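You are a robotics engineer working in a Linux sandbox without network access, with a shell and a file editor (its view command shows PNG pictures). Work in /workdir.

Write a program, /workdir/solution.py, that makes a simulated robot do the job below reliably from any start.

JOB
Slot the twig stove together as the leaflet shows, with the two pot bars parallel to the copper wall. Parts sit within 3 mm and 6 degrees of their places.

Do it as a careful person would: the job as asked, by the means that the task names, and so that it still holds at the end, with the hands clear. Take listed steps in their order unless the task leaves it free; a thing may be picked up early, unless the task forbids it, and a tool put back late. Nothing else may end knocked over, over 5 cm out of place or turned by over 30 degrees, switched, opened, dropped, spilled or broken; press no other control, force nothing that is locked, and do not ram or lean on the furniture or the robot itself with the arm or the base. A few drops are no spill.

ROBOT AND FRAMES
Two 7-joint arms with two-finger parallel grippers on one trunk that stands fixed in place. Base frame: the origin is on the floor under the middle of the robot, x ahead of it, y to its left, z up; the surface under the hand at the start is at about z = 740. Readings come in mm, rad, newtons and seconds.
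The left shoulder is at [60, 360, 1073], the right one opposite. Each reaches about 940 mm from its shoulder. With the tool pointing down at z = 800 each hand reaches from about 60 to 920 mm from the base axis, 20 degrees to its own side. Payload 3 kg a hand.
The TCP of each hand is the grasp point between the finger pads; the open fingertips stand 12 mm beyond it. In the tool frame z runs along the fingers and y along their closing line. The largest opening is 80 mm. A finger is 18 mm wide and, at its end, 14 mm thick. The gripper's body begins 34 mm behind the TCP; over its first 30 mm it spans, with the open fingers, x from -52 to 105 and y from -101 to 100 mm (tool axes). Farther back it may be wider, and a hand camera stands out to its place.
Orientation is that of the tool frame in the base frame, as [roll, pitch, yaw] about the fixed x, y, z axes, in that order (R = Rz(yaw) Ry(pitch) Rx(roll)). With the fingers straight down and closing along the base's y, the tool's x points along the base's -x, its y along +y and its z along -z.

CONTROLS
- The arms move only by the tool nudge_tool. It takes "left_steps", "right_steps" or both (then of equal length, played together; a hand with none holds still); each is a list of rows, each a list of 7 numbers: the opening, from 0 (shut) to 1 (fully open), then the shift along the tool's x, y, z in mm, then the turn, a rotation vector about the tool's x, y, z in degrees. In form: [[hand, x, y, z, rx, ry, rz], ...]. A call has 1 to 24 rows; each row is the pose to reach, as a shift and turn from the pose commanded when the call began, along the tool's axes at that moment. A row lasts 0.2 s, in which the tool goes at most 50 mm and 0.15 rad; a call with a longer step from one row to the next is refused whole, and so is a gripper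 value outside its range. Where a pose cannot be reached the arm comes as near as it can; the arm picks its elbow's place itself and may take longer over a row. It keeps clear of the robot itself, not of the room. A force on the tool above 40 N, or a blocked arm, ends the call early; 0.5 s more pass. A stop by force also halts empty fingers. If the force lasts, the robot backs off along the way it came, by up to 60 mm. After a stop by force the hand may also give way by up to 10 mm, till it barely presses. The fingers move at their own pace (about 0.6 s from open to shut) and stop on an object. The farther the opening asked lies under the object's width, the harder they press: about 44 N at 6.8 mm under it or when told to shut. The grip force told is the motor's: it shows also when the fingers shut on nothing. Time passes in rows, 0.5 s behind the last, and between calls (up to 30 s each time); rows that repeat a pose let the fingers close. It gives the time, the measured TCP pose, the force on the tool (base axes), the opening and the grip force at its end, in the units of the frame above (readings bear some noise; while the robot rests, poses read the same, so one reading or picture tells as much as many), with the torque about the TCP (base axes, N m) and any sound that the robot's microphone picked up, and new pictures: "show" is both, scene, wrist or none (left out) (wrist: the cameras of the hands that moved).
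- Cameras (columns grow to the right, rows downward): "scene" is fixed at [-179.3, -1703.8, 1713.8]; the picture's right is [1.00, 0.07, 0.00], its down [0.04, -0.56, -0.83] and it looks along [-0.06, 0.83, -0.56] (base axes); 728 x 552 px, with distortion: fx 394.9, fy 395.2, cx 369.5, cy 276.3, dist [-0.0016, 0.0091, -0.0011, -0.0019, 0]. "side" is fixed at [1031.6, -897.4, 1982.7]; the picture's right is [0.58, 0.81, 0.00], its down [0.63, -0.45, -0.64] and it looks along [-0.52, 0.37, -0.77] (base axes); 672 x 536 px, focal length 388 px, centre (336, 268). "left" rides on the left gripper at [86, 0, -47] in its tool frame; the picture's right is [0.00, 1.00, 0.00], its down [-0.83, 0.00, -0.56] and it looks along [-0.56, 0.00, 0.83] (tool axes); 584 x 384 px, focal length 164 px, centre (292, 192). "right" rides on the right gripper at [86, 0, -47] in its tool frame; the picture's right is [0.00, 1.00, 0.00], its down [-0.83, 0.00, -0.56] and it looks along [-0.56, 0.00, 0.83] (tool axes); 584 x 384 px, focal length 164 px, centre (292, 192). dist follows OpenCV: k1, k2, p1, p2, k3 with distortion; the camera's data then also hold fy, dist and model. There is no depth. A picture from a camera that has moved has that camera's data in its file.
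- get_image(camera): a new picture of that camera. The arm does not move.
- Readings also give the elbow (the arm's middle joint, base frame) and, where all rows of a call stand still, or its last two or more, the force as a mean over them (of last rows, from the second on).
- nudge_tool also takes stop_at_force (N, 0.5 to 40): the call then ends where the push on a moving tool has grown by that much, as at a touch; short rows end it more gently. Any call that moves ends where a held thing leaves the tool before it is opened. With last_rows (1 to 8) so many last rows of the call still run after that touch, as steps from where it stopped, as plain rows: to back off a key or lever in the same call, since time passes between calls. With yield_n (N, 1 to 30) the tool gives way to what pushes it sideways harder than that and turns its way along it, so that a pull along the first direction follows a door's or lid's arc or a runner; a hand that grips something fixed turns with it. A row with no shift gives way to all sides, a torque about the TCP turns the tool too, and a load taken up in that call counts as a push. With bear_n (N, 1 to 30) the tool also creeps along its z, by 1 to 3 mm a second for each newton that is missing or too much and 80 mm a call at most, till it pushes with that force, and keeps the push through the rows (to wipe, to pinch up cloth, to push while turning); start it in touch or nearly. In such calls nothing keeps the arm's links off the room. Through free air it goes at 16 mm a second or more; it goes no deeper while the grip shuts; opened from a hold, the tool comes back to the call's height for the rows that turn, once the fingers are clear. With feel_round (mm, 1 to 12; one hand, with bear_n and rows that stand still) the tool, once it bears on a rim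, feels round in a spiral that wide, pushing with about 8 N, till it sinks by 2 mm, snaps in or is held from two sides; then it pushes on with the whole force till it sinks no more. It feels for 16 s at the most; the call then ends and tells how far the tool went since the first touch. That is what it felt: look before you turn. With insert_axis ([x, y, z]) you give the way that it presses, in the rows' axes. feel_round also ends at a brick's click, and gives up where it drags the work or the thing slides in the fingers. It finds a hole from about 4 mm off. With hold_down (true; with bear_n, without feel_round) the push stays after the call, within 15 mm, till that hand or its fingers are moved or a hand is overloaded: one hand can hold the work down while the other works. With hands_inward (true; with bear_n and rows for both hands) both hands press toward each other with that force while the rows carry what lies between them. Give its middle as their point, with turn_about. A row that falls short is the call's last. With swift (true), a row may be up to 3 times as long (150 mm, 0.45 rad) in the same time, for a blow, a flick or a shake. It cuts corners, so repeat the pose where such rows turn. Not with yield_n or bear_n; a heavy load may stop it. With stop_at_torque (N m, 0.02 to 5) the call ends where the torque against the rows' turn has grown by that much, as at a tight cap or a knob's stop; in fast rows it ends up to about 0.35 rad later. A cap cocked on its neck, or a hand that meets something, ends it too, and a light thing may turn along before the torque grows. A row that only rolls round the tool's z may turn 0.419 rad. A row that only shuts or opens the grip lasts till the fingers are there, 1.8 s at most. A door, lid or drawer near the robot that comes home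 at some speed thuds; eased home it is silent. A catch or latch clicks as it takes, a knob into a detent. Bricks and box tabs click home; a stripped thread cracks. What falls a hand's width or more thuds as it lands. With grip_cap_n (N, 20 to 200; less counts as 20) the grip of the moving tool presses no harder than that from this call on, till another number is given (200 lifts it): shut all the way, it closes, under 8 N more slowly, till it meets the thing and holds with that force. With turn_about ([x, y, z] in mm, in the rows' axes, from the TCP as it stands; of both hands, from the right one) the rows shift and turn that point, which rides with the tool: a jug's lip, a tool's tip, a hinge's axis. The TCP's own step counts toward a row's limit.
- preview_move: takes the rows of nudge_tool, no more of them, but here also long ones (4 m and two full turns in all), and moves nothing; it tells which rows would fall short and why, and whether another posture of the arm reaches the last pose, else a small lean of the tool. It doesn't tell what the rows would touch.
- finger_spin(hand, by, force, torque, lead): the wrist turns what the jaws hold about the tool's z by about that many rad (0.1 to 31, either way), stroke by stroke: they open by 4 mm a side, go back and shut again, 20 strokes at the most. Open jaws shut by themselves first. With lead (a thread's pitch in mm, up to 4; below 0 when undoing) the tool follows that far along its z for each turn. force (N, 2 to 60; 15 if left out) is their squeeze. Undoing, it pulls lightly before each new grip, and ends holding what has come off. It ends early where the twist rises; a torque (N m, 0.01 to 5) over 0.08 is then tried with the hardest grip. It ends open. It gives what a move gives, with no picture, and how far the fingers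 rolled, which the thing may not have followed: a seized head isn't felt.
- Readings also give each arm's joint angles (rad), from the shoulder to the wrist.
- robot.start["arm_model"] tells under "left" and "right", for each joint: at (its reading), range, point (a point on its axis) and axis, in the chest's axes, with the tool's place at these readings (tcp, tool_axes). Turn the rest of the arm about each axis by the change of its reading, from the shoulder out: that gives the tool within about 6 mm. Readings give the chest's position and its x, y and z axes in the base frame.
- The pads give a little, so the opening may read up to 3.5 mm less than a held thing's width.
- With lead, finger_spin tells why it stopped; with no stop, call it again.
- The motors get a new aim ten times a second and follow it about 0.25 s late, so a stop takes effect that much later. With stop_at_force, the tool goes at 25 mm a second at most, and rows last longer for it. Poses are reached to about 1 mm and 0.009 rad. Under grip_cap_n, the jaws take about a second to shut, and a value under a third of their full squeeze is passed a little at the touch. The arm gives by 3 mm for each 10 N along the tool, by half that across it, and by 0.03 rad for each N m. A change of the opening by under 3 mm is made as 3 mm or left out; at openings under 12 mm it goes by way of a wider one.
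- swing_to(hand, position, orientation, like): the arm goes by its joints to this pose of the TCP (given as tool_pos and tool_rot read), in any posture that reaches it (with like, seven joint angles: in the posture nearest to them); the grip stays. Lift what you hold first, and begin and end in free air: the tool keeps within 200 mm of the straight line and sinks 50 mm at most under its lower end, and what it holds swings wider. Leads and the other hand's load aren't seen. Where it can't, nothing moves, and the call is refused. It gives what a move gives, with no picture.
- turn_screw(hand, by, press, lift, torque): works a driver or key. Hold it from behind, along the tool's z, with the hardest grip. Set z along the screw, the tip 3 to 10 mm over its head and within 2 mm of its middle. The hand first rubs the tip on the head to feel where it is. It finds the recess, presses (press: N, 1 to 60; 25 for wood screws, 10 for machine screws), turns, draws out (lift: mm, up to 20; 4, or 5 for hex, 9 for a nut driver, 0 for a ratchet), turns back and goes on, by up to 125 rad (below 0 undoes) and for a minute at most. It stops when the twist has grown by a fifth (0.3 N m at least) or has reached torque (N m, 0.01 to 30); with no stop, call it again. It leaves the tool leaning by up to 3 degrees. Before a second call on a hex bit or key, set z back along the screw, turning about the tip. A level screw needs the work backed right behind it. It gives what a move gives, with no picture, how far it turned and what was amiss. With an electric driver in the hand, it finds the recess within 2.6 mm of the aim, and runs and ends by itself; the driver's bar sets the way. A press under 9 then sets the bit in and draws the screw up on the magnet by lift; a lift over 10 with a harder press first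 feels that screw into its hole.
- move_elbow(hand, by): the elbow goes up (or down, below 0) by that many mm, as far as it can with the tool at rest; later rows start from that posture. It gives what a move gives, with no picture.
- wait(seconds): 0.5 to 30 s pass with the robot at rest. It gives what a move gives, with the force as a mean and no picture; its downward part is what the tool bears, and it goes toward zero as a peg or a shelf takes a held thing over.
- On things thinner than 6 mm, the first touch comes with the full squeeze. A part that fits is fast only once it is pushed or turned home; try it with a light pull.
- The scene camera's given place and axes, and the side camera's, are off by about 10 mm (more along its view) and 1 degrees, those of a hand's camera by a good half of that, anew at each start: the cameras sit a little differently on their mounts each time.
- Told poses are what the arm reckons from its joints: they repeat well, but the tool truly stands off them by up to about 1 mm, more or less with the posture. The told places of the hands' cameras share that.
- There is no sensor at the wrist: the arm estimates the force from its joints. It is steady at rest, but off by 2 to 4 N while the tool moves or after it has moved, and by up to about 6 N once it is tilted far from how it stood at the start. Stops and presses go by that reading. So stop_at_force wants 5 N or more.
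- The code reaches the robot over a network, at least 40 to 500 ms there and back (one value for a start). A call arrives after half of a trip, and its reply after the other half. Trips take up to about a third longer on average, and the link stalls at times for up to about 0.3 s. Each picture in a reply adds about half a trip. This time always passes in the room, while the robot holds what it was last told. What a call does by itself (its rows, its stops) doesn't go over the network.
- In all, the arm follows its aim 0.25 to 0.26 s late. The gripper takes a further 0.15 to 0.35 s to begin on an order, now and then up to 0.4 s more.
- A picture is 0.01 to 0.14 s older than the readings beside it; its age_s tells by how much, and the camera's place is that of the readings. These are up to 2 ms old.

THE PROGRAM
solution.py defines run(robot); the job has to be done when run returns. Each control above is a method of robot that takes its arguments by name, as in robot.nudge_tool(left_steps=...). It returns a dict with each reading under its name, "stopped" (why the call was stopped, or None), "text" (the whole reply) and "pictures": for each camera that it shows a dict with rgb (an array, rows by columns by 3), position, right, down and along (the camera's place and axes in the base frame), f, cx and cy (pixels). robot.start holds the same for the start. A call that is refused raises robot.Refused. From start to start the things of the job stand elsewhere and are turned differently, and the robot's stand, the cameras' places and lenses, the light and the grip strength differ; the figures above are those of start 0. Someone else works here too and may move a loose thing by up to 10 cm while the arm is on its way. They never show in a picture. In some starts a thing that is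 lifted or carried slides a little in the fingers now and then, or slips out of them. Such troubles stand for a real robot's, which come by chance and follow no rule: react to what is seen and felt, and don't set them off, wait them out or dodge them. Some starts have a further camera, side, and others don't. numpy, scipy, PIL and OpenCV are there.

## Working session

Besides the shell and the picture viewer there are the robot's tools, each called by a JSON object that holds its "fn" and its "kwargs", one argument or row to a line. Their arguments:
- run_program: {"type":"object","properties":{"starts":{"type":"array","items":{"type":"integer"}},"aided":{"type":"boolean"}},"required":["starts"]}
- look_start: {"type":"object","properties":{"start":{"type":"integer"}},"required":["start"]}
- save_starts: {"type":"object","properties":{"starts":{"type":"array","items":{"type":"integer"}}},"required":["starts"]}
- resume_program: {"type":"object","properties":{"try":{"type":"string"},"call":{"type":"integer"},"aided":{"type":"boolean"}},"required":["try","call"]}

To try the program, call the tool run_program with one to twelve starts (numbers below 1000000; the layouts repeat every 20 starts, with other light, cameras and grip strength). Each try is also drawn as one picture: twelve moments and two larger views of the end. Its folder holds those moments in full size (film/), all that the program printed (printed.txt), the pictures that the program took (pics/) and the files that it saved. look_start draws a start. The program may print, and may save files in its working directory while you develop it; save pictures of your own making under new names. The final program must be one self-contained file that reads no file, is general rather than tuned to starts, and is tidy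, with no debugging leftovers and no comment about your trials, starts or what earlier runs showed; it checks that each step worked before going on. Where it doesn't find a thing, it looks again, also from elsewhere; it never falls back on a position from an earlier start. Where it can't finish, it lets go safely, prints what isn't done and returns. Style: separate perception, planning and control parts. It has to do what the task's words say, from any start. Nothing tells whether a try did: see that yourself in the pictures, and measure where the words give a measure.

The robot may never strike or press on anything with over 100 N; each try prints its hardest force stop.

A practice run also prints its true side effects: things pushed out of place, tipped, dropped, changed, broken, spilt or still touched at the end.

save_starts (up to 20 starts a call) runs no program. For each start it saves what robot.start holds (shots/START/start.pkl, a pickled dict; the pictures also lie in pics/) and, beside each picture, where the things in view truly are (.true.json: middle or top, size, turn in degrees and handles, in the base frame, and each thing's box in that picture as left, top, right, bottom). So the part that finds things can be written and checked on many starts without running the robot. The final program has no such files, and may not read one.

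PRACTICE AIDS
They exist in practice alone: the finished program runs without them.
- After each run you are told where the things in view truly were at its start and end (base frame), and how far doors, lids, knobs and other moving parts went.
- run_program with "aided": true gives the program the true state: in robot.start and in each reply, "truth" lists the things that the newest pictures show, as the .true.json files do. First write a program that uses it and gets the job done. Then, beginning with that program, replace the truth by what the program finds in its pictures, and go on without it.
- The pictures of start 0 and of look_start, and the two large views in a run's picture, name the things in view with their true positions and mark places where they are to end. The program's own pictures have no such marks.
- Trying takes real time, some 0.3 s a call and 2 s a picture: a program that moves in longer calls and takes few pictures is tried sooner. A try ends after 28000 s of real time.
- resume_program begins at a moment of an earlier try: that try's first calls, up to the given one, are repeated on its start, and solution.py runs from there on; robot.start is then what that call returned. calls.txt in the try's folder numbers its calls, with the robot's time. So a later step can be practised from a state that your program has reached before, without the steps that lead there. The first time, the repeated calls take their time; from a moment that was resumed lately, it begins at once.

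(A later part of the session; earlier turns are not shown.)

```bash
cd /workdir; cat src/50_plan.py src/60_control.py
```

```text
# =============================================================================
# Planning: what the arms can reach, and the ways between poses
# =============================================================================

POINTING_DOWN = np.diag([-1.0, 1.0, -1.0])
UPPER_ARM, FOREARM, FOREARM_KINK = 326.6, 392.8, 12.1
WRIST_BACK, WRIST_ASIDE = 207.0, 88.0    # from the TCP to the wrist's middle
FULL_STRETCH = 716.0
ROLL_MIDDLE = {"left": -45, "right": 45}
ROLL_RANGE = 150
HEADROOM = 22.0


class Posture:
    """How an arm stands, elbow up, with its tool at a pose."""

    def __init__(self, side, tool):
        self.tool, axis = tool, tool[:3, 2]
        self.flange = tool[:3, 3] - WRIST_BACK * axis
        outward = square_to(self.flange - SHOULDERS[side], axis)
        self.wrist = self.flange - WRIST_ASIDE * outward
        line = self.wrist - SHOULDERS[side]
        self.stretch = np.linalg.norm(line)
        ahead, up = unit(line), square_to(Z, unit(line))
        dip = np.arccos(min(1, (self.stretch ** 2 + FOREARM ** 2 - UPPER_ARM ** 2) / (2 * self.stretch * FOREARM)))
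        self.elbow = self.wrist - FOREARM * (np.cos(dip) * ahead - np.sin(dip) * up)
        forearm = turn(np.cross(up, ahead) * FOREARM_KINK) @ unit(self.wrist - self.elbow)
        self.bend = np.linalg.norm(swing(forearm, axis)) * np.sign(forearm @ outward)
        zero = unit(square_to(forearm, axis) + outward)
        self.roll = wrap(np.degrees(np.arctan2(-zero @ tool[:3, 1], -zero @ tool[:3, 0])) - ROLL_MIDDLE[side])
        self.inward = -heading(line) * np.sign(SHOULDERS[side][1])
        self.lean = swing(-Z, axis)
        about = heading(line) + ROLL_MIDDLE[side] + self.roll
        self.yaw = about + wrap(heading(turn(-self.lean) @ -tool[:3, 0]) - about)

    @property
    def strain(self):
        """A cost that grows toward the arm's limits; infinite beyond them."""
        if not (270 < self.stretch < FULL_STRETCH and abs(self.roll) < ROLL_RANGE and 5 < self.bend < 150):
            return np.inf
        excess = np.array([self.stretch - 670, 400 - self.stretch, abs(self.roll) - 110, 30 - self.bend, self.inward - 35])
        return np.maximum(excess, 0) @ (0.8, 0.1, 0.4, 1.5, 2)

    def solid(self, opening):
        middle = (self.elbow + self.wrist) / 2
        return (hand_solid(opening).at(self.tool) + Boxes.beam(2 * self.wrist - self.flange, self.flange, 50)
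                + Boxes.beam(middle, self.wrist, 65) + Boxes.beam(self.elbow, middle, 90))


def pointing(place, yaw, pitch=0):
    """A tool pose: fingers down, camera looking toward the heading, pitched up toward it."""
    return compose(place, turn(Z * yaw) @ turn(-Y * pitch) @ POINTING_DOWN)


def drawn_in(side, tool):
    """The pose, moved toward the shoulder as far as is needed to bring it into reach."""
    back = unit((SHOULDERS[side] - tool[:3, 3]) * (1, 1, 0))
    return shifted(tool, 1.1 * back * max(0, Posture(side, tool).stretch - FULL_STRETCH + 1))


def leg(side, a, b, pace):
    """Poses from a to b, a row apart, turning the way round that the wrist allows."""
    first, last = Posture(side, a), Posture(side, b)
    yaw, lean = last.yaw - first.yaw, last.lean - first.lean
    if distance(a, b)[1] < 20:
        yaw = wrap(yaw)
    rows = int(max(distance(a, b)[0] / pace, np.hypot(yaw, np.linalg.norm(lean)) / 7)) + 1
    return [compose(a[:3, 3] + share * (b[:3, 3] - a[:3, 3]),
                    turn(first.lean + share * lean) @ turn(Z * (first.yaw + share * yaw)) @ POINTING_DOWN)
            for share in np.arange(1, rows + 1) / rows]


def route(side, start, goal, load, ceiling, pace):
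    """Up, across above everything, and down.  The load is all that moves, in the tool's frame."""
    def raised(tool):
        return drawn_in(side, shifted(tool, Z * max(0, ceiling - load.at(tool).lowest())))

    across = [raised(tool) for tool in leg(side, raised(start), raised(goal), pace)]
    rise, fall = leg(side, start, raised(start), pace), leg(side, across[-1], goal, pace)
    return rise + rise[-1:] + across + across[-1:] + fall


# =============================================================================
# Planning: grips, and places to look from
# =============================================================================

@dataclass(eq=False)
class Grip:
    pose: np.ndarray    # the tool's, in the part's frame
    width: float
    cost: float

    def opening(self, play):
        return min(FULL_OPENING, self.width + 2 * play)


def grips_at(place, width, tilts, yaw=0, cost=0, rise=0):
    """Grips from above, tilted about the closing line.  Rise keeps a tilted finger's corner as high."""
    return [Grip(pointing(place + Z * rise * abs(tilt) / 90, yaw, tilt), width, cost + abs(tilt)) for tilt in tilts]


TILTS = range(-40, 41, 10)
WALL_GRIPS = grips_at((0, 0, WALL_HEIGHT - 9), 2, TILTS)
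GRIPS = {
    PAN: [grip for s in SIGNS for grip in grips_at((-PITCH, s * PITCH, 28), 22.4, (0, 15, 30), rise=9)],
    BASKET: grips_at((0, 0, 24), 72, TILTS),
    POST: grips_at((0, 0, 88), 16, range(-60, 61, 10)),
    VENTED_WALL: WALL_GRIPS,
    COPPER_WALL: WALL_GRIPS,
    FRAME: [grip for yaw in (0, 90) for s in SIGNS
            for grip in grips_at(turn(Z * yaw) @ (0, s * 41.25, 17.5), 2.5, TILTS, yaw, rise=9)],
    BAR: [grip for x in (0, -20, 20) for grip in grips_at((x, 0, 26.5), 4, TILTS, cost=abs(x), rise=6)],
}
PICK_PLAY, RELEASE_PLAY = 9.0, 5.0


@dataclass(eq=False)
class Transfer:
    """How one hand takes a part to its seat."""
    side: str
    part: Part
    seat: Seat
    grip: Grip
    source: np.ndarray    # the part's pose, of those that look alike
    target: np.ndarray    # its pose when seated, in the pan's frame
    lean: np.ndarray      # how the fingers tip it in its slot, where it stands too far away otherwise

    @property
    def grasp(self):
        return leaning(self.source, self.lean) @ self.grip.pose


def leaning(place, lean):
    return compose(place[:3, 3], turn(lean) @ place[:3, :3])


class Planner:
    def __init__(self, scene):
        self.scene = scene

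    def obstacles(self, without=None):
        return self.scene.solids(without) + SURROUNDINGS.at(self.scene.board)

    def ceiling(self, without=None):
        return self.scene.solids(without).highest() + HEADROOM

    def rest_pose(self, side):
        """Over the near side of the board's own end, out of the other arm's way."""
        outward = np.sign(SHOULDERS[side][1])
        return pointing((520, self.scene.board[1, 3] + 400 * outward, 1020), 0)

    def survey_poses(self, side, lap):
        """Looks at the hand's own half of the board, turned and tilted enough to calibrate its camera."""
        outward = np.sign(SHOULDERS[side][1])
        looks = ((-60, 190, 230, -30, 25), (-30, 190, 190, -100, 0), (-30, 230, 190, 45, 0), (-90, 180, 230, -60, -12))
        return [drawn_in(side, self.scene.board @ pointing((x - 40 * lap, outward * y, z + 30 * lap),
                                                           outward * (yaw - 15 * lap), pitch))
                for x, y, z, yaw, pitch in looks]

    @staticmethod
    def best_hold(side, shape, place, grip, lift, play, obstacles):
        """The cheapest of a part's alike poses for this grip, and its cost."""
        rated = []
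        for alike in (place @ turned for turned in shape.alike):
            tool = alike @ grip.pose
            if tool[2, 2] < 0.1:
                low, high = Posture(side, tool), Posture(side, shifted(tool, Z * lift))
                rated.append((max(low.strain, high.strain) + 0.03 * abs(low.yaw), alike, low))
        best = np.inf, None
        for cost, alike, posture in sorted(rated, key=lambda item: item[0]):
            if cost >= best[0]:
                break
            body_gap = posture.solid(None).gap(obstacles, 15)
            finger_gap = fingers(grip.opening(play)).at(posture.tool).gap(obstacles, 4)
            if body_gap > 2 and finger_gap > -1:
                best = min(best, (cost + 15 - body_gap + 3 * (4 - finger_gap), alike), key=lambda item: item[0])
        return best

    def transfers(self, seat, parts, pan, tip):
        """The ways to bring one of the parts to the seat, each with its merit."""
        for side in SIDES:
            other_arm = Posture(OTHER[side], self.rest_pose(OTHER[side])).solid(None).grown(25)
            around = {part: self.obstacles(part) + other_arm for part in parts}
            for grip in GRIPS[seat.shape]:
                placing, target = self.best_hold(side, seat.shape, pan @ seat.pose, grip, seat.depth + HEADROOM,
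                                                 RELEASE_PLAY, around[parts[0]])
                for part in parts if placing < np.inf else ():
                    lean = tip * part.pose[:3, 0] * np.sign((part.pose[:3, 3] - SHOULDERS[side]) @ part.pose[:3, 1])
                    picking, source = self.best_hold(side, part.shape, leaning(part.pose, lean), grip, 50,
                                                     PICK_PLAY, around[part])
                    crossing = max(0, (pan[1, 3] - part.pose[1, 3]) * np.sign(SHOULDERS[side][1]))
                    if picking < np.inf:
                        yield (-(grip.cost + picking + placing + 0.15 * crossing),
                               Transfer(side, part, seat, grip, leaning(source, -lean), inverse(pan) @ target, lean))

    def transfer(self, seat, parts, pan):
        """The easiest way to bring one of the parts to the seat; None if no hand can."""
        for tip in (0, 3, 5, 7) if GRIPS[seat.shape] is WALL_GRIPS else (0,):
            for best in best_first(self.transfers(seat, parts, pan, tip)):
                return best
        return None

    def shortfall(self, seats):
        """How much nearer the stove has to stand for the hands to reach all these seats."""
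        for nearer in range(0, 121, 15):
            pan = shifted(self.scene.pan, -X * nearer)
            if all(self.transfer(seat, self.scene.parts_for(seat), pan) for seat in seats if seat.pose[0, 3] > 0):
                return nearer
        return 0

    def stove_grip(self, nearer):
        """The hand, the grip and the tool's pose with which to draw the pan nearer; None if there is none."""
        obstacles, rated = self.obstacles(), []
        for side, grip in itertools.product(SIDES, GRIPS[PAN]):
            cost, pan = self.best_hold(side, PAN, self.scene.pan, grip, 50, RELEASE_PLAY,
                                       obstacles + self.scene.loose_solids().at(pose(X * nearer)))
            if cost < np.inf:
                rated.append((-cost - grip.cost, (side, grip, pan @ grip.pose)))
        return next(iter(best_first(rated)), None)

    def lookouts(self, side, point, across, near):
        """Poses from which a hand's camera sees a point, best first: close by and looking along across."""
        obstacles, bearing, rated = self.obstacles(), heading(point - SHOULDERS[side]), []
        height = max(point[2] + 90, self.scene.board[2, 3] + 195)
        for yaw, away in itertools.product(bearing + np.arange(-75, 76, 15), range(210, 391, 30)):
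            way = turn(Z * yaw) @ X
            tool = pointing((*(point - away * way)[:2], height), yaw, 15) @ pose(-CAMERA_MOUNT[:3, 3])
            posture = Posture(side, tool)
            if posture.strain < np.inf and posture.solid(FULL_OPENING).gap(obstacles) > 20:
                rated.append((-away - 150 * (1 - abs(way @ across)) - 3 * posture.strain
                              - 0.1 * distance(tool, near)[0], tool))
        return best_first(rated)


# =============================================================================
# Control
# =============================================================================

FREE_PACE, CARRY_PACE = 40.0, 25.0    # mm a row
ROWS_PER_CALL = 23


class Setback(Exception):
    """A step did not go as planned; it may be tried again."""


class Arms:
    """Moves the arms along poses in the base frame, and keeps the last readings."""

    def __init__(self, robot):
        self.robot = robot
        self.readings = robot.start
        self.openings = {side: min(FULL_OPENING, self.width(side)) for side in SIDES}
        self.pressing = {}    # the commanded pose of a hand that something holds back

    def tool(self, side):
        rotation = Rotation.from_euler("xyz", self.readings[f"{side}_tool_rot"]).as_matrix()
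        return compose(self.readings[f"{side}_tool_pos"], rotation)

    def width(self, side):
        return self.readings[f"{side}_width"]

    def holds(self, side, width):
        return self.openings[side] < width and max(0.6, width - 3.5) < self.width(side) < width + 2.5

    def solid(self, side):
        return Posture(side, self.tool(side)).solid(self.width(side))

    def picture(self, side):
        return self.robot.get_image(camera=side)["pictures"][side]

    def send(self, paths, **options):
        """One call with a row for each pose.  Tells whether it ended at the touch that was asked for."""
        steps = {}
        for side, path in paths.items():
            origin = inverse(self.pressing.pop(side, self.tool(side)))
            steps[f"{side}_steps"] = [[self.openings[side] / FULL_OPENING, *as_six(origin @ tool).tolist()]
                                      for tool in path]
        self.readings = self.robot.nudge_tool(**steps, **options)
        stopped = self.readings["stopped"]
        if stopped and "as was asked" not in stopped:
            raise Setback(stopped)
        return bool(stopped)

    def follow(self, paths):
        """Moves one hand, or both together, through free air."""
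        rows = max(map(len, paths.values()))
        for first in range(0, rows, ROWS_PER_CALL):
            numbers = [*range(first, min(rows, first + ROWS_PER_CALL))]
            piece = {side: [path[min(k, len(path) - 1)] for k in numbers + numbers[-1:]] for side, path in paths.items()}
            self.send(piece)
            for side, path in piece.items():
                if np.any(np.greater(distance(self.tool(side), path[-1]), (9, 1.5))):
                    raise Setback(f"the {side} arm fell short of its aim")

    def step_to(self, side, goal):
        self.follow({side: leg(side, self.tool(side), goal, 15)})

    def feel_to(self, side, goal, force):
        """Moves slowly and stops at a touch.  Tells whether there was one."""
        touched = self.send({side: leg(side, self.tool(side), goal, 10)}, stop_at_force=force)
        if not touched and distance(self.tool(side), goal)[0] > 1.8:
            self.pressing[side] = goal
        return touched

    def set_opening(self, side, opening):
        self.openings[side] = float(opening)
        self.send({side: [self.tool(side)] * 3})

    def raise_elbow(self, side):
        """Brings an elbow that has drifted sideways back up, so that the arm keeps to its own room."""
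        for _ in range(3):
            if np.linalg.norm(self.readings[f"{side}_elbow"] - Posture(side, self.tool(side)).elbow) > 35:
                self.readings = self.robot.move_elbow(hand=side, by=80)
```

```bash
cd /workdir; cat src/70_job.py; cat dev/tail.py dev/build.sh dev/show.py dev/lib.py dev/sum.py
```

```text
# =============================================================================
# The job
# =============================================================================

ATTEMPTS = 6
LOOK_HEIGHT = 45.0    # of the open hand over its grip, and
HOVER_HEIGHT = 22.0   # of a carried part over its seat's mouth, when they are measured
TOUCH, PUSH = 7.0, 13.0    # newtons


class Job:
    def __init__(self, robot):
        self.arms = Arms(robot)
        self.scene = Scene()
        self.planner = Planner(self.scene)
        self.seats = [seat for step in leaflet_steps() for seat in step]
        self.carried = None    # the transfer whose part is in the fingers
        self.in_hand = None    # that part's pose in the tool's frame
        self.astray = None     # the transfer whose part has not been seen since the fingers left it

    # ---- looking

    def take_views(self):
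        hands = sum((hand_solid(self.arms.width(side)).at(self.arms.tool(side)) for side in SIDES), Boxes())
        return [View(self.arms.picture(side), self.arms.tool(side), self.arms.width(side), self.scene.mounts[side], hands)
                for side in SIDES]

    def look(self):
        """A view from each hand, with its pose corrected by the board and the stove."""
        if self.carried:
            self.carried.part.pose = self.arms.tool(self.carried.side) @ self.in_hand
        views = self.take_views()
        if not self.scene.take_bearings(views) and not self.scene.find_stove(views):
            raise Setback("the stove is not in sight")
        return views

    def survey(self):
        for lap in range(4):
            self.scene.mounts = Scene().mounts
            views = self.take_views()
            for view in views:
                spot_mount(view)
            self.scene.board = spot_board(views)
            if self.scene.board is None:
                stops = {side: [pointing((480 + 60 * lap, SHOULDERS[side][1] / 2, 1150), 0, 10)] for side in SIDES}
            else:
                stops = {side: self.planner.survey_poses(side, lap) for side in SIDES}
            for goals in zip(*stops.values()):
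                self.arms.follow({side: leg(side, self.arms.tool(side), goal, FREE_PACE)
                                  for side, goal in zip(SIDES, goals)})
                views += self.take_views()
            if self.scene.board is not None and self.scene.survey(views):
                return
        raise Setback("the kit was not found")

    def locate(self, part, views):
        """Measures a loose part, or seeks it, from elsewhere too, if it is not where it was."""
        if self.scene.confirm(views, part) or self.scene.find(views, part, part.pose, 150):
            return
        raise Setback(f"a {part.shape.name} was not found")

    # ---- moving

    def route(self, side, start, goal, transfer=None):
        load, part = hand_solid(FULL_OPENING), transfer and transfer.part
        if transfer:
            load += part.shape.solid.at(inverse(transfer.grip.pose))
        return route(side, start, goal, load, self.planner.ceiling(part), CARRY_PACE if transfer else FREE_PACE)

    @staticmethod
    def passes(side, path, other_arm):
        return all(Posture(side, tool).solid(None).gap(other_arm) > 25 for tool in path)

    def travel(self, side, goal):
        """Takes a hand, with what it carries, to a pose; the other arm makes way if it has to."""
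        carried = self.carried if self.carried and self.carried.side == side else None
        path, other = self.route(side, self.arms.tool(side), goal, carried), OTHER[side]
        if not self.passes(side, path, self.arms.solid(other)):
            self.withdraw(other)
            if not self.passes(side, path, self.arms.solid(other)):
                raise Setback("the arms are in each other's way")
        if not carried:
            self.arms.raise_elbow(side)
        self.arms.follow({side: path})

    def withdraw(self, side):
        self.arms.raise_elbow(side)
        self.arms.follow({side: self.route(side, self.arms.tool(side), self.planner.rest_pose(side))})

    def hover_pose(self, transfer):
        seated = self.scene.pan @ transfer.target @ transfer.grip.pose
        return shifted(seated, Z * (transfer.seat.depth + HOVER_HEIGHT))

    def post_lookout(self, transfer):
        """Puts the free hand where its camera sees the part over its seat from the side."""
        side, other = transfer.side, OTHER[transfer.side]
        hover, here = self.hover_pose(transfer), self.arms.tool(other)
        work = self.route(side, transfer.grasp, hover, transfer)
        work += leg(side, hover, shifted(hover, -Z * (transfer.seat.depth + HOVER_HEIGHT)), 30)
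        middle = apply(hover @ inverse(transfer.grip.pose), transfer.part.shape.points.mean(0))
        for lookout in self.planner.lookouts(other, middle, hover[:3, 1], here):
            path = self.route(other, here, lookout)
            if (self.passes(side, work[::-1], Posture(other, lookout).solid(FULL_OPENING))
                    and self.passes(other, path, self.arms.solid(side))):
                self.arms.openings[other] = FULL_OPENING
                self.travel(other, lookout)
                return

    # ---- one part

    def plan(self, seat, parts):
        transfer = self.planner.transfer(seat, parts, self.scene.pan)
        if not transfer:
            raise Setback(f"no hand can bring a {seat.shape.name} to its place")
        return transfer

    def reach_for(self, seat):
        """Brings an open hand over a part for the seat.  Gives the transfer and the tool's pose for the grip."""
        transfer = self.plan(seat, self.scene.parts_for(seat))
        for _ in range(4):
            side, part = transfer.side, transfer.part
            self.arms.openings[side] = FULL_OPENING
            self.travel(side, shifted(transfer.grasp, Z * LOOK_HEIGHT))
            self.post_lookout(transfer)
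            views = self.look()
            self.locate(part, views)
            if part.shape.mismatch(part.pose, transfer.source) < 8:
                transfer.source = part.pose = part.shape.nearest_alike(part.pose, transfer.source)
                return transfer, views[SIDES.index(side)].as_told(transfer.grasp)
            transfer = self.plan(seat, [part])
        raise Setback(f"the {seat.shape.name} does not stay put")

    def take_hold(self, side, grip, tool, play):
        self.arms.openings[side] = grip.opening(play)
        self.arms.step_to(side, shifted(tool, Z * (LOOK_HEIGHT - 5)))
        if self.arms.feel_to(side, tool, TOUCH + 2) and distance(self.arms.tool(side), tool)[0] > 2.5:
            raise Setback("the fingers met something on their way down")
        self.arms.set_opening(side, 0)
        if not self.arms.holds(side, grip.width):
            raise Setback("the fingers missed their grip")

    def pick_up(self, transfer, tool):
        side, self.astray = transfer.side, transfer
        self.take_hold(side, transfer.grip, tool, PICK_PLAY + np.linalg.norm(transfer.lean))
        along_pads = as_six(inverse(self.arms.tool(side)) @ tool) * (1, 0, 1, 0, 1, 0)
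        self.carried, self.in_hand, self.astray = transfer, as_pose(along_pads) @ inverse(transfer.grip.pose), None
        if self.arms.feel_to(side, shifted(self.arms.tool(side), Z * 18), 20):
            raise Setback(f"the {transfer.part.shape.name} is caught")

    def aim(self, transfer, knocked):
        """Measures the held part against the stove.  Gives the tool's pose at which it would be seated."""
        if not self.arms.holds(transfer.side, transfer.grip.width):
            raise Setback(f"the {transfer.part.shape.name} slipped out")
        views = self.look()
        own = views[SIDES.index(transfer.side)]
        transfer.part.pose = own.tool.pose @ self.in_hand
        self.scene.measure_held(views, transfer.part, own.tool.pose, knocked)
        self.in_hand = inverse(own.tool.pose) @ transfer.part.pose
        return own.as_told(self.scene.pan @ transfer.target @ inverse(self.in_hand))

    def line_up(self, transfer, knocked):
        """Brings the held part over its seat's mouth, measuring again after a large correction."""
        side = transfer.side
        for height in (16, 12, 8):
            seated = self.aim(transfer, knocked)
            goal = shifted(seated, Z * (transfer.seat.depth + height))
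            miss = np.hypot(*((goal - self.arms.tool(side)) @ self.in_hand[:, 3])[:2])
            if miss > 12:
                self.travel(side, goal)
            else:
                self.arms.feel_to(side, goal, TOUCH)
            if miss < 2:
                break
        return seated

    def put_in(self, transfer):
        """Lowers the held part into its seat; where it catches, lifts it and tries a little to one side."""
        side, seat = transfer.side, transfer.seat
        self.travel(side, self.hover_pose(transfer))
        for attempt, aside in enumerate((0, 0, 2, -2)):
            seated = self.line_up(transfer, attempt > 0)
            seated = shifted(seated, aside * square_to(seated[:3, 0], Z))
            self.arms.feel_to(side, shifted(seated, Z * (seat.depth + 3)), TOUCH)
            for force in (TOUCH, PUSH):
                self.arms.feel_to(side, shifted(seated, -Z * force / 2), force)
                short = self.arms.tool(side)[2, 3] - seated[2, 3]
                if short > seat.depth - 1.5 or short < 1.5:
                    break
            if short < seat.guided or self.arms.tool(side)[2, 3] - self.aim(transfer, True)[2, 3] < seat.guided:
                return
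            self.arms.feel_to(side, shifted(self.arms.tool(side), Z * max(8, seat.depth + HOVER_HEIGHT - short)), 20)
        raise Setback(f"the {transfer.part.shape.name} does not go in")

    def let_go(self, side):
        """Opens the fingers a little, draws them up, and opens them wide."""
        if self.carried:
            self.carried.part.pose = self.arms.tool(side) @ self.in_hand
            self.astray, self.carried = self.carried, None
        self.arms.set_opening(side, min(FULL_OPENING, max(13, self.arms.width(side) + 2 * RELEASE_PLAY)))
        self.arms.step_to(side, drawn_in(side, shifted(self.arms.tool(side), Z * LOOK_HEIGHT)))
        self.arms.openings[side] = FULL_OPENING
        self.arms.step_to(side, drawn_in(side, shifted(self.arms.tool(side), Z * 20)))

    def is_seated(self, part, seat):
        """Looks whether a part sits in its place, and if so counts it to the stove."""
        place, views = self.scene.pan @ seat.pose, self.look()
        if distance(part.pose, place)[0] < seat.guided + 5:
            part.pose = place
        self.locate(part, views)
        middle = pose(Z * part.shape.solid.highest() / 2)
        off, turned = distance(part.shape.nearest_alike(part.pose, place) @ middle, self.scene.pan @ seat.pose @ middle)
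        if off < 2.5 and (turned < 4 or part.shape is BASKET and part.pose[2, 2] > 0.997):
            self.scene.loose.remove(part)
            self.scene.filled.append(seat)
        return seat in self.scene.filled

    def fill(self, seat):
        for _ in range(ATTEMPTS):
            try:
                if not (self.carried or self.astray):
                    self.pick_up(*self.reach_for(seat))
                if self.carried:
                    self.put_in(self.carried)
                    self.let_go(self.carried.side)
                seated, self.astray = self.is_seated(self.astray.part, seat), None
                if seated:
                    return
            except Setback as setback:
                print(f"Setback: {setback}")
                self.recover()
        raise Setback(f"the {seat.shape.name} could not be put in")

    def recover(self):
        for side in SIDES:
            holding = self.carried and self.carried.side == side and self.arms.holds(side, self.carried.grip.width)
            if self.arms.openings[side] < FULL_OPENING and not holding:
                self.let_go(side)

    def draw_stove_nearer(self):
        """Slides the pan toward the robot if the hands could not reach its far side."""
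        nearer = self.planner.shortfall([seat for seat in self.seats if seat not in self.scene.filled])
        if nearer:
            side, grip, tool = self.planner.stove_grip(nearer)
            on_pan = inverse(self.scene.pan) @ tool
            self.travel(side, shifted(tool, Z * LOOK_HEIGHT))
            own = self.look()[SIDES.index(side)]
            self.take_hold(side, grip, own.as_told(self.scene.pan @ on_pan), RELEASE_PLAY)
            start = self.arms.tool(side)
            self.arms.feel_to(side, shifted(start, -X * nearer), 20)
            self.scene.pan = self.scene.on_board(self.arms.tool(side) @ inverse(start) @ self.scene.pan)
            self.let_go(side)

    def assemble(self):
        self.survey()
        for seat in self.seats:
            self.fill(seat)
            if seat.shape is BASKET:
                self.draw_stove_nearer()
        for side in SIDES:
            self.withdraw(side)


def run(robot):
    job = Job(robot)
    try:
        job.assemble()
        print("The stove is assembled.")
    except (Setback, robot.Refused) as trouble:
        print(f"Stopped: {trouble}")


# ---------------------------------------------------------------- development tail
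import pickle, time, traceback, functools
np.set_printoptions(precision=2, suppress=True, linewidth=220)
_L = {'job': None, 'n': 0, 'f': None}
def _log(*a):
    if _L['f'] is None: _L['f'] = open('log.txt', 'a')
    print('%6.1f' % _L['job'].arms.readings['time_s'], *a, file=_L['f'], flush=True)
def _wrap(owner, name, after=None, before=None):
    orig = globals()[name] if owner is None else getattr(owner, name)
    @functools.wraps(orig)
    def f(*a, **k):
        pre = before(*a, **k) if before else None
        t = time.process_time()
        try: r = orig(*a, **k)
        except Setback as e:
            if not getattr(e, 'told', 0): e.told = 1; _log('SETBACK in', name, e)
            raise
        t = time.process_time() - t
        if t > 3: _log('   slow', name, round(t, 1))
        if after: after(r, pre, *a, **k)
        return r
    if owner is None: globals()[name] = f
    else: setattr(owner, name, f)
def _state(j):
    s = j.scene
    return dict(mounts={k: m.pose for k, m in s.mounts.items()}, board=s.board, pan=s.pan, loose=[(p.shape.name, p.pose) for p in s.loose],
                filled=[j.seats.index(x) for x in s.filled], openings=dict(j.arms.openings), in_hand=j.in_hand,
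                carried=j.carried and (j.carried.side, s.loose.index(j.carried.part), j.carried.grip.pose))
_pics = {}
_truth = {}
def _picture(s, side):
    r = s.robot.get_image(camera=side); _pics[side] = r['pictures'][side]; _truth[side] = r.get('truth'); return _pics[side]
Arms.picture = _picture
def _views(r, p, j):
    _L['n'] += 1; pickle.dump(dict(j.arms.readings, pictures=dict(_pics), truths=dict(_truth), state=_state(j)), open('v%03d.pkl' % _L['n'], 'wb')); _log('views', _L['n'])
_wrap(Job, 'take_views', _views)
def _adj(r, p, views, bodies, scenery, radii, cameras=True):
    _log('    fit', ' | '.join('%s %.2f/%d %s' % (b.shape.name, b.support, b.in_view, as_six(inverse(b.prior) @ b.pose) if b.doubt[0] > .01 else '') for b in bodies),
         *(['tools'] + ['%.1f/%.2f' % distance(v.tool.pose, v.tool.prior) for v in views] if cameras else []))
_wrap(None, 'adjust', _adj)
_wrap(None, 'notch_evidence', lambda r, *a: _log('    notch', round(r)))
_wrap(None, 'search', lambda r, p, v, shape, *a: _log('  search', shape.name, r and (round(r.support, 2), as_six(r.pose))))
def _send(r, p, s, paths, **o):
    for side, path in paths.items():
        R = s.readings
        _log('  mv', side[0], len(path), o.get('stop_at_force', ''), 'TOUCH' if r else '', np.array(R[side + '_tool_pos']), 'err', s.tool(side)[:3, 3] - path[-1][:3, 3], '%.1f' % distance(s.tool(side), path[-1])[1],
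             'w', R[side + '_width'], 'F', R[side + '_contact_force'], 'j', np.array(R[side + '_joint angles']), 'ey', round(R[side + '_elbow'][1]))
_wrap(Arms, 'send', _send)
_wrap(Arms, 'follow')
_wrap(Arms, 'raise_elbow', lambda r, p, s, side: p != s.readings[side + '_joint angles'][2] and _log('  elbow', side, p, s.readings[side + '_joint angles'][2]), lambda s, side: s.readings[side + '_joint angles'][2])
_wrap(Planner, 'transfer', lambda r, p, s, seat, parts, pan: pan is s.scene.pan and _log('PLAN', seat.shape.name, r and (r.side, r.grip.cost, as_six(r.source), r.lean)))
_wrap(Planner, 'shortfall', lambda r, *a: _log('SHORTFALL', r))
_wrap(Job, 'is_seated', lambda r, p, j, part, seat: _log('SEATED', r, seat.shape.name, as_six(inverse(j.scene.pan @ seat.pose) @ part.shape.nearest_alike(part.pose, j.scene.pan @ seat.pose))))
_wrap(Job, 'survey', lambda r, p, j: _log('SURVEY', as_six(j.scene.board), as_six(j.scene.pan), *[as_six(inverse(CAMERA_MOUNT) @ m.pose) for m in j.scene.mounts.values()]))
for _n in ('reach_for', 'pick_up', 'put_in', 'fill', 'recover', 'post_lookout'): _wrap(Job, _n)
_wrap(Job, '__init__', lambda r, p, j, robot: _L.update(job=j))
_wrap(Job, 'aim', lambda r, p, j, t, k: _log('INHAND', t.part.shape.name, as_six(j.in_hand @ t.grip.pose), 'w', j.arms.width(t.side)))
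#!/bin/bash
cd /workdir; if [ "$1" = final ]; then cat src/[1-8]*.py > solution.py; else cat src/[1-8]*.py dev/tail.py $1 > solution.py; fi; python -c "import solution" && wc -l solution.py; rm -rf __pycache__
# usage: show.py rundir n1 n2 ... : both hand pictures of those views, cropped around the stove
import sys; sys.path.insert(0,'/workdir/dev')
from lib import *
def sceneof(r):
    st=r['state']; s=Scene(); s.mounts={k:Body(m,CERTAIN) for k,m in st['mounts'].items()}
    s.board,s.pan=st['board'],st['pan']; SH={x.name:x for x in NAMES.values()}
    s.loose=[Part(SH[n],p) for n,p in st['loose']]; seats=[x for st_ in leaflet_steps() for x in st_]
    s.filled=[seats[i] for i in st['filled']]; return s
if __name__=='__main__':
    ims=[]
    for n in sys.argv[2:]:
        r=L(f'/workdir/runs/{sys.argv[1]}/v{int(n):03d}.pkl'); s=sceneof(r); V=viewsof(r,s.mounts)
        for k,v in V.items(): ims.append(draw(v,[],box=s.pan[:3,3]+80*Z,sc=3,size=(240,200)))
    grid(ims,'/workdir/tmp/show.png',2) if False else cv2.imwrite('/workdir/tmp/show.png',np.vstack([np.hstack(ims[i:i+2]) for i in range(0,len(ims),2)]))
import glob,pickle,time,json,sys,os
for _f in sorted(glob.glob('/workdir/src/[1-8]*.py')): exec(compile(open(_f).read(),_f,'exec'))
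np.set_printoptions(precision=2,suppress=True,linewidth=200)
from vis import grid
NAMES={'black fire basket':BASKET,'grooved corner post':POST,'vented stove wall':VENTED_WALL,'copper feed wall':COPPER_WALL,'black top frame':FRAME,'pot bar':BAR,'square ash pan':PAN,'twig stove board':BOARD}
def L(f): return pickle.load(open(f,'rb'))
def toolof(r,s): return compose(r[s+'_tool_pos'],Rotation.from_euler('xyz',r[s+'_tool_rot']).as_matrix())
def viewsof(r,mounts):
    hands=sum((hand_solid(r[s+'_width']).at(toolof(r,s)) for s in SHOULDERS),Boxes())
    return {s:View(r['pictures'][s],toolof(r,s),r[s+'_width'],mounts[s],hands) for s in SHOULDERS if s in r['pictures']}
def truthof(k):
    T={}
    for f in glob.glob(f'/workdir/shots/{k}/pics/*.true.json'):
        t=json.load(open(f)); t=t if isinstance(t,list) else t['things']
        for x in t: T[x['name'],tuple(x['centre'])]=x
    return list(T.values())
def draw(view,bodies,scenery=Boxes(),box=None,sc=2,size=(300,220)):
    sol=sum((b.solid for b in bodies),scenery)
    if box is None: box=(0,0,584,384)
    elif len(box)==3:
        c=np.clip(view.project(np.array(box))[0]-np.array(size)/2,0,np.array([584,384])-size).astype(int); box=(*c,*(c+size))
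    im=cv2.resize((255*(np.clip(view.image[box[1]:box[3],box[0]:box[2],::-1],0,255)/255)**.65).astype('u1'),None,fx=sc,fy=sc,interpolation=cv2.INTER_CUBIC)
    for b in bodies:
        t=view.trace(b.shape,b.pose,sol)
        o,s=view.seek_edges(t,1.5)
        for u,ok,ol in zip(t.pixels,(s>0)&(abs(o)<1),t.outline):
            x,y=np.round((u-box[:2]+.5)*sc-.5).astype(int)
            cv2.circle(im,(int(x),int(y)),1,((0,255,0) if ok else (0,0,255)) if ol else ((255,200,0) if ok else (255,0,255)),-1)
    return im
# summary of a batch: setbacks, searches, slides
import re,glob,sys,numpy as np
np.set_printoptions(precision=1,suppress=True)
for f in sorted(glob.glob(f'/workdir/runs/{sys.argv[1]}*/log.txt')):
    on=False; out=[]; prev=None; n=0
    for l in open(f):
        l=re.sub(' +',' ',l.strip())
        if 'SURVEY' in l:
            on=True
            if float(l.split()[0])>30: out.append(l[:40])
        if not on: continue
        m=re.match(r'([\d.]+) INHAND (.*?) \[(.*)\] w (.*)',l)
        if 'PLAN' in l: prev=np.zeros(6); n=0
        if m:
            v=np.array(m[3].split(),float); n+=1
            if abs(v-prev).max()>2.5 or n>2: out.append(f'{m[1]} in hand {m[2]} {v}')
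            prev=v
        if 'SETBACK' in l or ' search ' in l and 'slow' not in l or 'SEATED False' in l: out.append(l[:150])
    print(f.split('/')[3],*out,sep='\n   ')
```

```bash
cd /workdir; python dev/sum.py 011 | cut -c1-170; for s in 15 31 37 21 2; do echo == $s; grep -n -B6 -m1 "search vented" runs/011_start$s/log.txt | grep -v " mv " | cut -c1-200; done
```

```text
011_start15
   253.8 search vented wall (np.float64(0.71), array([683.62, 410.08, 749.18, -0.47, 0.03, 90.39]))
   275.0 in hand vented wall [-2.7  0.2 -0.1  0.2  1.9 -0.1]
   311.7 in hand vented wall [-3.6  0.  -2.1  0.2  2.1 -0.1]
   333.5 search copper wall (np.float64(0.82), array([553.91, 410.03, 747.73, -0.41, 0.17, 90.21]))
   357.3 in hand copper wall [-2.2 -0.3  3.1 -0.4  0.5  0.1]
011_start2
   277.7 search vented wall (np.float64(0.55), array([814.52, 66.52, 745.75, 1.04, -5.84, 88.12]))
   286.3 search vented wall (np.float64(0.7), array([760.56, 212.36, 746.86, 4.63, -1.92, 89.1 ]))
   294.4 search vented wall (np.float64(0.69), array([772.9 , 62.76, 747.53, -0.71, 3.85, 88.32]))
   305.0 search vented wall (np.float64(0.76), array([703.33, 209.06, 748.36, 0.83, 1.89, 90.12]))
   305.0 SETBACK in reach_for the vented wall does not stay put
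011_start20
011_start21
   265.6 search vented wall (np.float64(0.61), array([824.75, 267.02, 750.02, -3.18, -10.52, 86.79]))
   281.1 SETBACK in pick_up the fingers missed their grip
   285.7 SEATED False vented wall [ 65.04 239.73 -30.74 -2.3 -11.34 86.28]
   297.4 SETBACK in pick_up the fingers missed their grip
   302.6 SEATED False vented wall [ 64.97 239.98 -29.92 -2.45 -10.36 85.76]
   313.9 SETBACK in pick_up the fingers missed their grip
   319.2 SEATED False vented wall [ 64.94 240.11 -30.17 -2.92 -9.91 86.02]
   319.2 SETBACK in fill the vented wall could not be put in
011_start23
   297.1 in hand vented wall [-3.2  0.1  0.8 -0.1  2.5 -0. ]
011_start25
011_start30
   49.2 search fire basket (np.float64(0.83), array([758.94, 213.37, 749.44, -1.19, -0.08, -3.36]))
   517.4 in hand pot bar [ 0.3 -0.2 -3.5  0.3  0.9  0.1]
011_start31
   278.4 search vented wall (np.float64(0.67), array([832.89, 309.72, 749.06, 0.36, 0.37, 90.38]))
   364.7 search copper wall (np.float64(0.81), array([705.46, 310.26, 748.16, -0.49, -0.96, 89.46]))
011_start32
011_start37
   260.4 in hand vented wall [-3.7  0.3  0.9  0.1  3.1 -0.3]
   279.3 search vented wall (np.float64(0.77), array([833.29, 360.32, 749.63, 0.37, -0.16, 90.27]))
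   318.8 search copper wall (np.float64(0.75), array([769.58, 361.51, 747.16, 0.98, -2.45, 89.84]))
011_start38
   422.6 SETBACK in send stopped in row 2 (right hand): the held thing left the tool; the commanded pose is now the measured one
   428.2 SEATED False pot bar [285.36 1.91 -96.35 0.28 -0.77 -89.93]
   476.6 SETBACK in pick_up the fingers missed their grip
   482.2 SEATED False pot bar [ 285.54 47.14 -100.34 0.8 -0.57 -89.94]
   495.6 SETBACK in pick_up the fingers missed their grip
   501.2 SEATED False pot bar [ 285.58 47.07 -100.65 -0.04 -0.94 89.77]
   514.7 SETBACK in pick_up the fingers missed their grip
   520.0 SEATED False pot bar [ 285.69 47.11 -100.58 -0.6 -0.86 89.99]
   520.0 SETBACK in fill the pot bar could not be put in
011_start41
   403.9 in hand top frame [-0.8 -0.1  4.3 -0.9  0.2 -0. ]
   444.4 in hand pot bar [ 2.2 -0.1 -0.6  0.1 -3.6  0.1]
== 15
199- 253.8     fit vented wall 0.69/102 [ 5.33  2.43 -2.11  1.74 -4.12 -4.72]
200- 253.8     fit vented wall 0.71/110 [-0.16  2.22  0.15 -0.28  0.32  0.39]
201- 253.8     fit vented wall 0.42/128 [ 2.57  2.66 -2.03  1.92 -3.16  2.74]
202- 253.8     fit vented wall 0.45/165 [ 2.39  1.4   4.24  1.16 -4.08 -2.26]
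203- 253.8     fit vented wall 0.36/130 [ 5.2  -2.27 -5.04 -1.62  1.25 -1.21]
204- 253.8     fit vented wall 0.38/153 [ 1.12 -0.2  -5.3  -0.27 -1.01 -2.31]
205: 253.8   search vented wall (np.float64(0.71), array([683.62, 410.08, 749.18,  -0.47,   0.03,  90.39]))
== 31
191- 278.4     fit vented wall 0.47/172 [ 1.48 -2.39 -1.23 -0.56  1.58 -0.24]
192- 278.4     fit vented wall 0.43/129 [  1.93   0.01   6.92 -14.09   4.29  -8.68]
193- 278.4     fit vented wall 0.50/91 [ 0.9  -2.91  2.42 -0.29 -2.58  3.57]
194- 278.4     fit vented wall 0.33/199 [ 0.76 -4.22  1.48 -0.24  0.1  -5.36]
195- 278.4     fit vented wall 0.39/174 [ 1.89 -2.6   2.35 -0.57  0.44  0.7 ]
196- 278.4     fit vented wall 0.32/184 [ 1.06 -3.2   0.65 -9.1  -0.09  0.22]
197: 278.4   search vented wall (np.float64(0.67), array([832.89, 309.72, 749.06,   0.36,   0.37,  90.38]))
== 37
234- 279.3     fit vented wall 0.30/72 [-3.16 -2.26 -1.07 -0.39  0.36 -1.05]
235- 279.3     fit vented wall 0.49/162 [-5.58  3.94 -0.37  1.71  1.38  0.98]
236- 279.3     fit vented wall 0.35/130 [  7.28  -6.38  17.03 -17.59   6.41   1.26]
237- 279.3     fit vented wall 0.35/174 [ 2.77  1.04 -1.4   0.75  3.03  3.31]
238- 279.3     fit vented wall 0.22/132 [-2.82 12.49  2.22  8.63 -0.06 -0.04]
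239- 279.3     fit vented wall 0.45/67 [ 7.99  1.95  0.93  1.99 -4.74  8.85]
240: 279.3   search vented wall (np.float64(0.77), array([833.29, 360.32, 749.63,   0.37,  -0.16,  90.27]))
== 21
204- 265.6     fit vented wall 0.55/237 [ -2.3   -1.15   0.08   0.29 -13.1   -0.18]
205- 265.6     fit vented wall 0.45/126 [ 0.99  4.89  6.07 -3.24 -4.07 10.9 ]
206- 265.6     fit vented wall 0.42/181 [-0.    0.31  1.96 -2.89  2.28 -2.68]
207- 265.6     fit vented wall 0.53/182 [ 2.44  5.85 -0.66  8.72  3.07 -6.99]
208- 265.6     fit vented wall 0.55/168 [-1.04 -0.86  0.28  8.18  3.99  3.14]
209- 265.6     fit vented wall 0.61/140 [ -3.22 -11.09   1.19  -8.79  -4.7   -2.96]
210: 265.6   search vented wall (np.float64(0.61), array([824.75, 267.02, 750.02,  -3.18, -10.52,  86.79]))
== 2
200- 277.7     fit vented wall 0.69/91 [ 5.34 -5.27  2.79 -0.71 -2.24  4.06]
201- 277.7     fit vented wall 0.42/182 [ -8.16  -0.91 -12.42  -2.1   -6.47  -0.24]
202- 277.7     fit vented wall 0.55/54 [ 0.95 -3.16 -3.07 -3.07 -4.4  -1.81]
203- 277.7     fit vented wall 0.34/49 [-1.95 -2.04 -3.11 -1.45  2.45  5.61]
204- 277.7     fit vented wall 0.27/78 [-0.78  3.74 -3.54  3.29 -1.36 -2.93]
205- 277.7     fit vented wall 0.50/119 [ 2.44 -5.97 -0.4   6.55 16.96 -0.71]
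206: 277.7   search vented wall (np.float64(0.55), array([814.52,  66.52, 745.75,   1.04,  -5.84,  88.12]))
```

```bash
cd /workdir; for s in 15 31 37 21 2; do echo == $s; n=$(grep -n -m1 "search vented" runs/011_start$s/log.txt | cut -d: -f1); head -n $n runs/011_start$s/log.txt | tail -n 22| grep -E "views|PLAN|fit" | head -n 4 | cut -c1-200; done; echo; grep -h -A3 views runs/01[01]*/log.txt | grep -E "fit (vented|copper)" | awk '{print $3,$5}' | sort | awk '{printf "%s ", $2}' | fold -w 200
```

```text
== 15
 244.9 views 25
 244.9     fit board 0.92/364  | stove 0.90/590 [-0.01  0.08 -0.11 -0.03 -0.04 -0.03] tools 0.4/0.06 0.5/0.06
 244.9     fit vented wall 0.73/112 [-0.06  0.31  0.17  0.99  0.4   0.63]
 244.9 PLAN vented wall ('left', 0, array([553.84, 410.27, 748.95,   0.  ,  -0.03, -90.02]), array([-0., -0.,  0.]))
== 31
 269.9 views 23
 269.9     fit board 0.80/382  | stove 0.89/571 [ 0.    0.21 -0.08 -0.03  0.02 -0.  ] tools 0.8/0.11 0.4/0.14
 269.9     fit vented wall 0.85/132 [ 0.05  1.25 -1.07  0.96 -0.01  0.18]
 269.9 PLAN vented wall ('left', 10, array([703.78, 309.6 , 748.88,   0.02,  -0.02, -90.02]), array([-0., -0.,  0.]))
== 37
 272.1 views 27
 272.1     fit board 0.92/374  | stove 0.84/520 [-0.33 -0.16 -0.09  0.01 -0.08 -0.02] tools 1.2/0.09 0.5/0.03
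 272.1     fit vented wall 0.85/121 [-0.08 -1.93  0.68 -1.28 -0.65 -0.37]
 272.1 PLAN vented wall ('left', 0, array([768.87, 359.93, 749.02,   0.01,  -0.03, -90.03]), array([-0., -0.,  0.]))
== 21
 258.0 views 25
 258.0     fit board 0.89/415  | stove 0.89/585 [ 0.06 -0.12  0.04 -0.04  0.03  0.01] tools 0.8/0.16 0.5/0.11
 258.0     fit vented wall 0.82/88 [ 0.12  0.6  -0.92  0.51 -0.54  0.  ]
 258.0 PLAN vented wall ('left', 10, array([753.84, 360.42, 748.91,   0.01,   0.02, -90.1 ]), array([-0., -0., -0.]))
== 2
 264.9 views 25
 264.9     fit board 0.87/400  | stove 0.71/479 [ 0.26  0.27 -0.34 -0.02  0.02 -0.04] tools 1.0/0.18 1.0/0.10
 264.9     fit vented wall 0.83/123 [ 0.01  0.82  0.6   0.65  1.6  -0.01]
 264.9 PLAN vented wall ('left', 20, array([703.56, 209.76, 748.99,   0.04,   0.02, -90.11]), array([-0., -0., -0.]))

0.39/178 0.40/228 0.43/218 0.66/137 0.66/137 0.66/148 0.66/175 0.72/134 0.72/139 0.72/139 0.73/134 0.73/135 0.74/163 0.75/114 0.75/159 0.76/105 0.76/156 0.76/157 0.76/164 0.77/96 0.78/118 0.78/161 0.7
8/162 0.78/163 0.78/225 0.79/167 0.79/185 0.80/101 0.80/142 0.80/159 0.81/118 0.81/128 0.81/173 0.82/126 0.82/155 0.82/157 0.82/89 0.83/169 0.83/169 0.83/192 0.84/104 0.84/122 0.84/146 0.84/146 0.84/1
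68 0.84/168 0.84/198 0.84/198 0.84/230 0.84/64 0.85/140 0.85/140 0.85/167 0.85/167 0.85/231 0.86/144 0.86/144 0.86/153 0.86/159 0.86/173 0.86/226 0.86/90 0.86/97 0.87/140 0.87/146 0.87/146 0.87/154 0.
87/154 0.87/173 0.87/231 0.88/118 0.88/131 0.88/140 0.88/143 0.88/144 0.88/144 0.88/153 0.88/153 0.88/198 0.88/198 0.88/98 0.89/100 0.89/138 0.89/202 0.90/215 0.91/135 0.91/230 0.92/215 0.16/130 0.27/
257 0.34/289 0.39/257 0.40/134 0.40/220 0.42/172 0.42/187 0.42/203 0.44/114 0.44/370 0.46/118 0.51/193 0.52/175 0.52/243 0.52/337 0.54/182 0.54/193 0.55/302 0.56/200 0.56/201 0.56/258 0.57/189 0.57/19
0 0.57/204 0.58/174 0.58/185 0.58/290 0.59/206 0.60/220 0.60/237 0.61/132 0.62/103 0.62/207 0.62/208 0.62/272 0.63/314 0.64/245 0.64/65 0.65/113 0.65/175 0.66/127 0.66/229 0.66/260 0.67/102 0.67/234 0
.68/262 0.69/258 0.70/238 0.70/81 0.70/88 0.70/98 0.71/163 0.71/165 0.71/217 0.71/255 0.71/256 0.71/285 0.72/162 0.72/326 0.73/112 0.73/174 0.73/247 0.73/268 0.74/171 0.75/169 0.75/174 0.75/187 0.75/2
07 0.75/253 0.75/255 0.75/77 0.76/102 0.76/109 0.76/133 0.76/133 0.76/143 0.76/143 0.76/174 0.76/179 0.76/197 0.76/91 0.77/161 0.77/162 0.77/193 0.77/214 0.77/214 0.77/260 0.78/102 0.78/104 0.78/132 0
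.78/132 0.78/158 0.78/158 0.78/159 0.78/172 0.78/172 0.78/210 0.78/251 0.79/114 0.79/126 0.79/135 0.79/135 0.79/140 0.79/140 0.79/141 0.79/149 0.79/161 0.79/183 0.79/202 0.79/202 0.79/207 0.80/112 0.8
0/135 0.80/135 0.80/137 0.80/138 0.80/141 0.80/142 0.80/144 0.80/157 0.80/157 0.80/171 0.80/174 0.80/174 0.80/193 0.80/200 0.81/102 0.81/110 0.81/140 0.81/140 0.81/152 0.81/152 0.81/162 0.81/172 0.81/
182 0.81/190 0.81/194 0.81/242 0.81/242 0.81/86 0.82/152 0.82/152 0.82/153 0.82/181 0.82/181 0.82/181 0.82/195 0.82/205 0.82/205 0.82/206 0.82/221 0.82/221 0.82/227 0.82/227 0.82/88 0.83/101 0.83/112 
0.83/123 0.83/162 0.83/170 0.83/174 0.83/185 0.83/185 0.83/191 0.83/232 0.83/252 0.84/105 0.84/108 0.84/156 0.84/167 0.84/167 0.84/185 0.84/193 0.84/193 0.84/193 0.84/194 0.84/194 0.84/227 0.84/227 0.
84/85 0.84/89 0.84/92 0.85/100 0.85/111 0.85/111 0.85/121 0.85/132 0.85/166 0.85/181 0.85/181 0.85/185 0.85/193 0.85/201 0.85/204 0.85/204 0.85/209 0.85/209 0.85/92 0.86/104 0.86/105 0.86/113 0.86/130
 0.86/149 0.86/153 0.86/167 0.86/167 0.86/167 0.86/189 0.86/202 0.86/202 0.86/204 0.86/204 0.86/213 0.86/218 0.86/218 0.86/225 0.86/225 0.86/252 0.86/82 0.86/90 0.86/99 0.87/126 0.87/163 0.87/185 0.87
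/185 0.87/201 0.87/205 0.87/221 0.87/221 0.87/238 0.87/250 0.87/250 0.87/252 0.87/81 0.88/145 0.88/147 0.88/148 0.88/160 0.88/181 0.88/188 0.88/188 0.88/203 0.88/203 0.88/227 0.88/227 0.89/119 0.89/15
8 0.89/160 0.89/161 0.89/166 0.89/166 0.89/190 0.89/190 0.89/202 0.89/232 0.89/245 0.89/266 0.90/148 0.90/154 0.90/156 0.90/162 0.90/163 0.90/198 0.90/222 0.90/222 0.91/130 0.91/149 0.91/160 0.91/235 
0.92/136 0.92/144 0.93/157 
```

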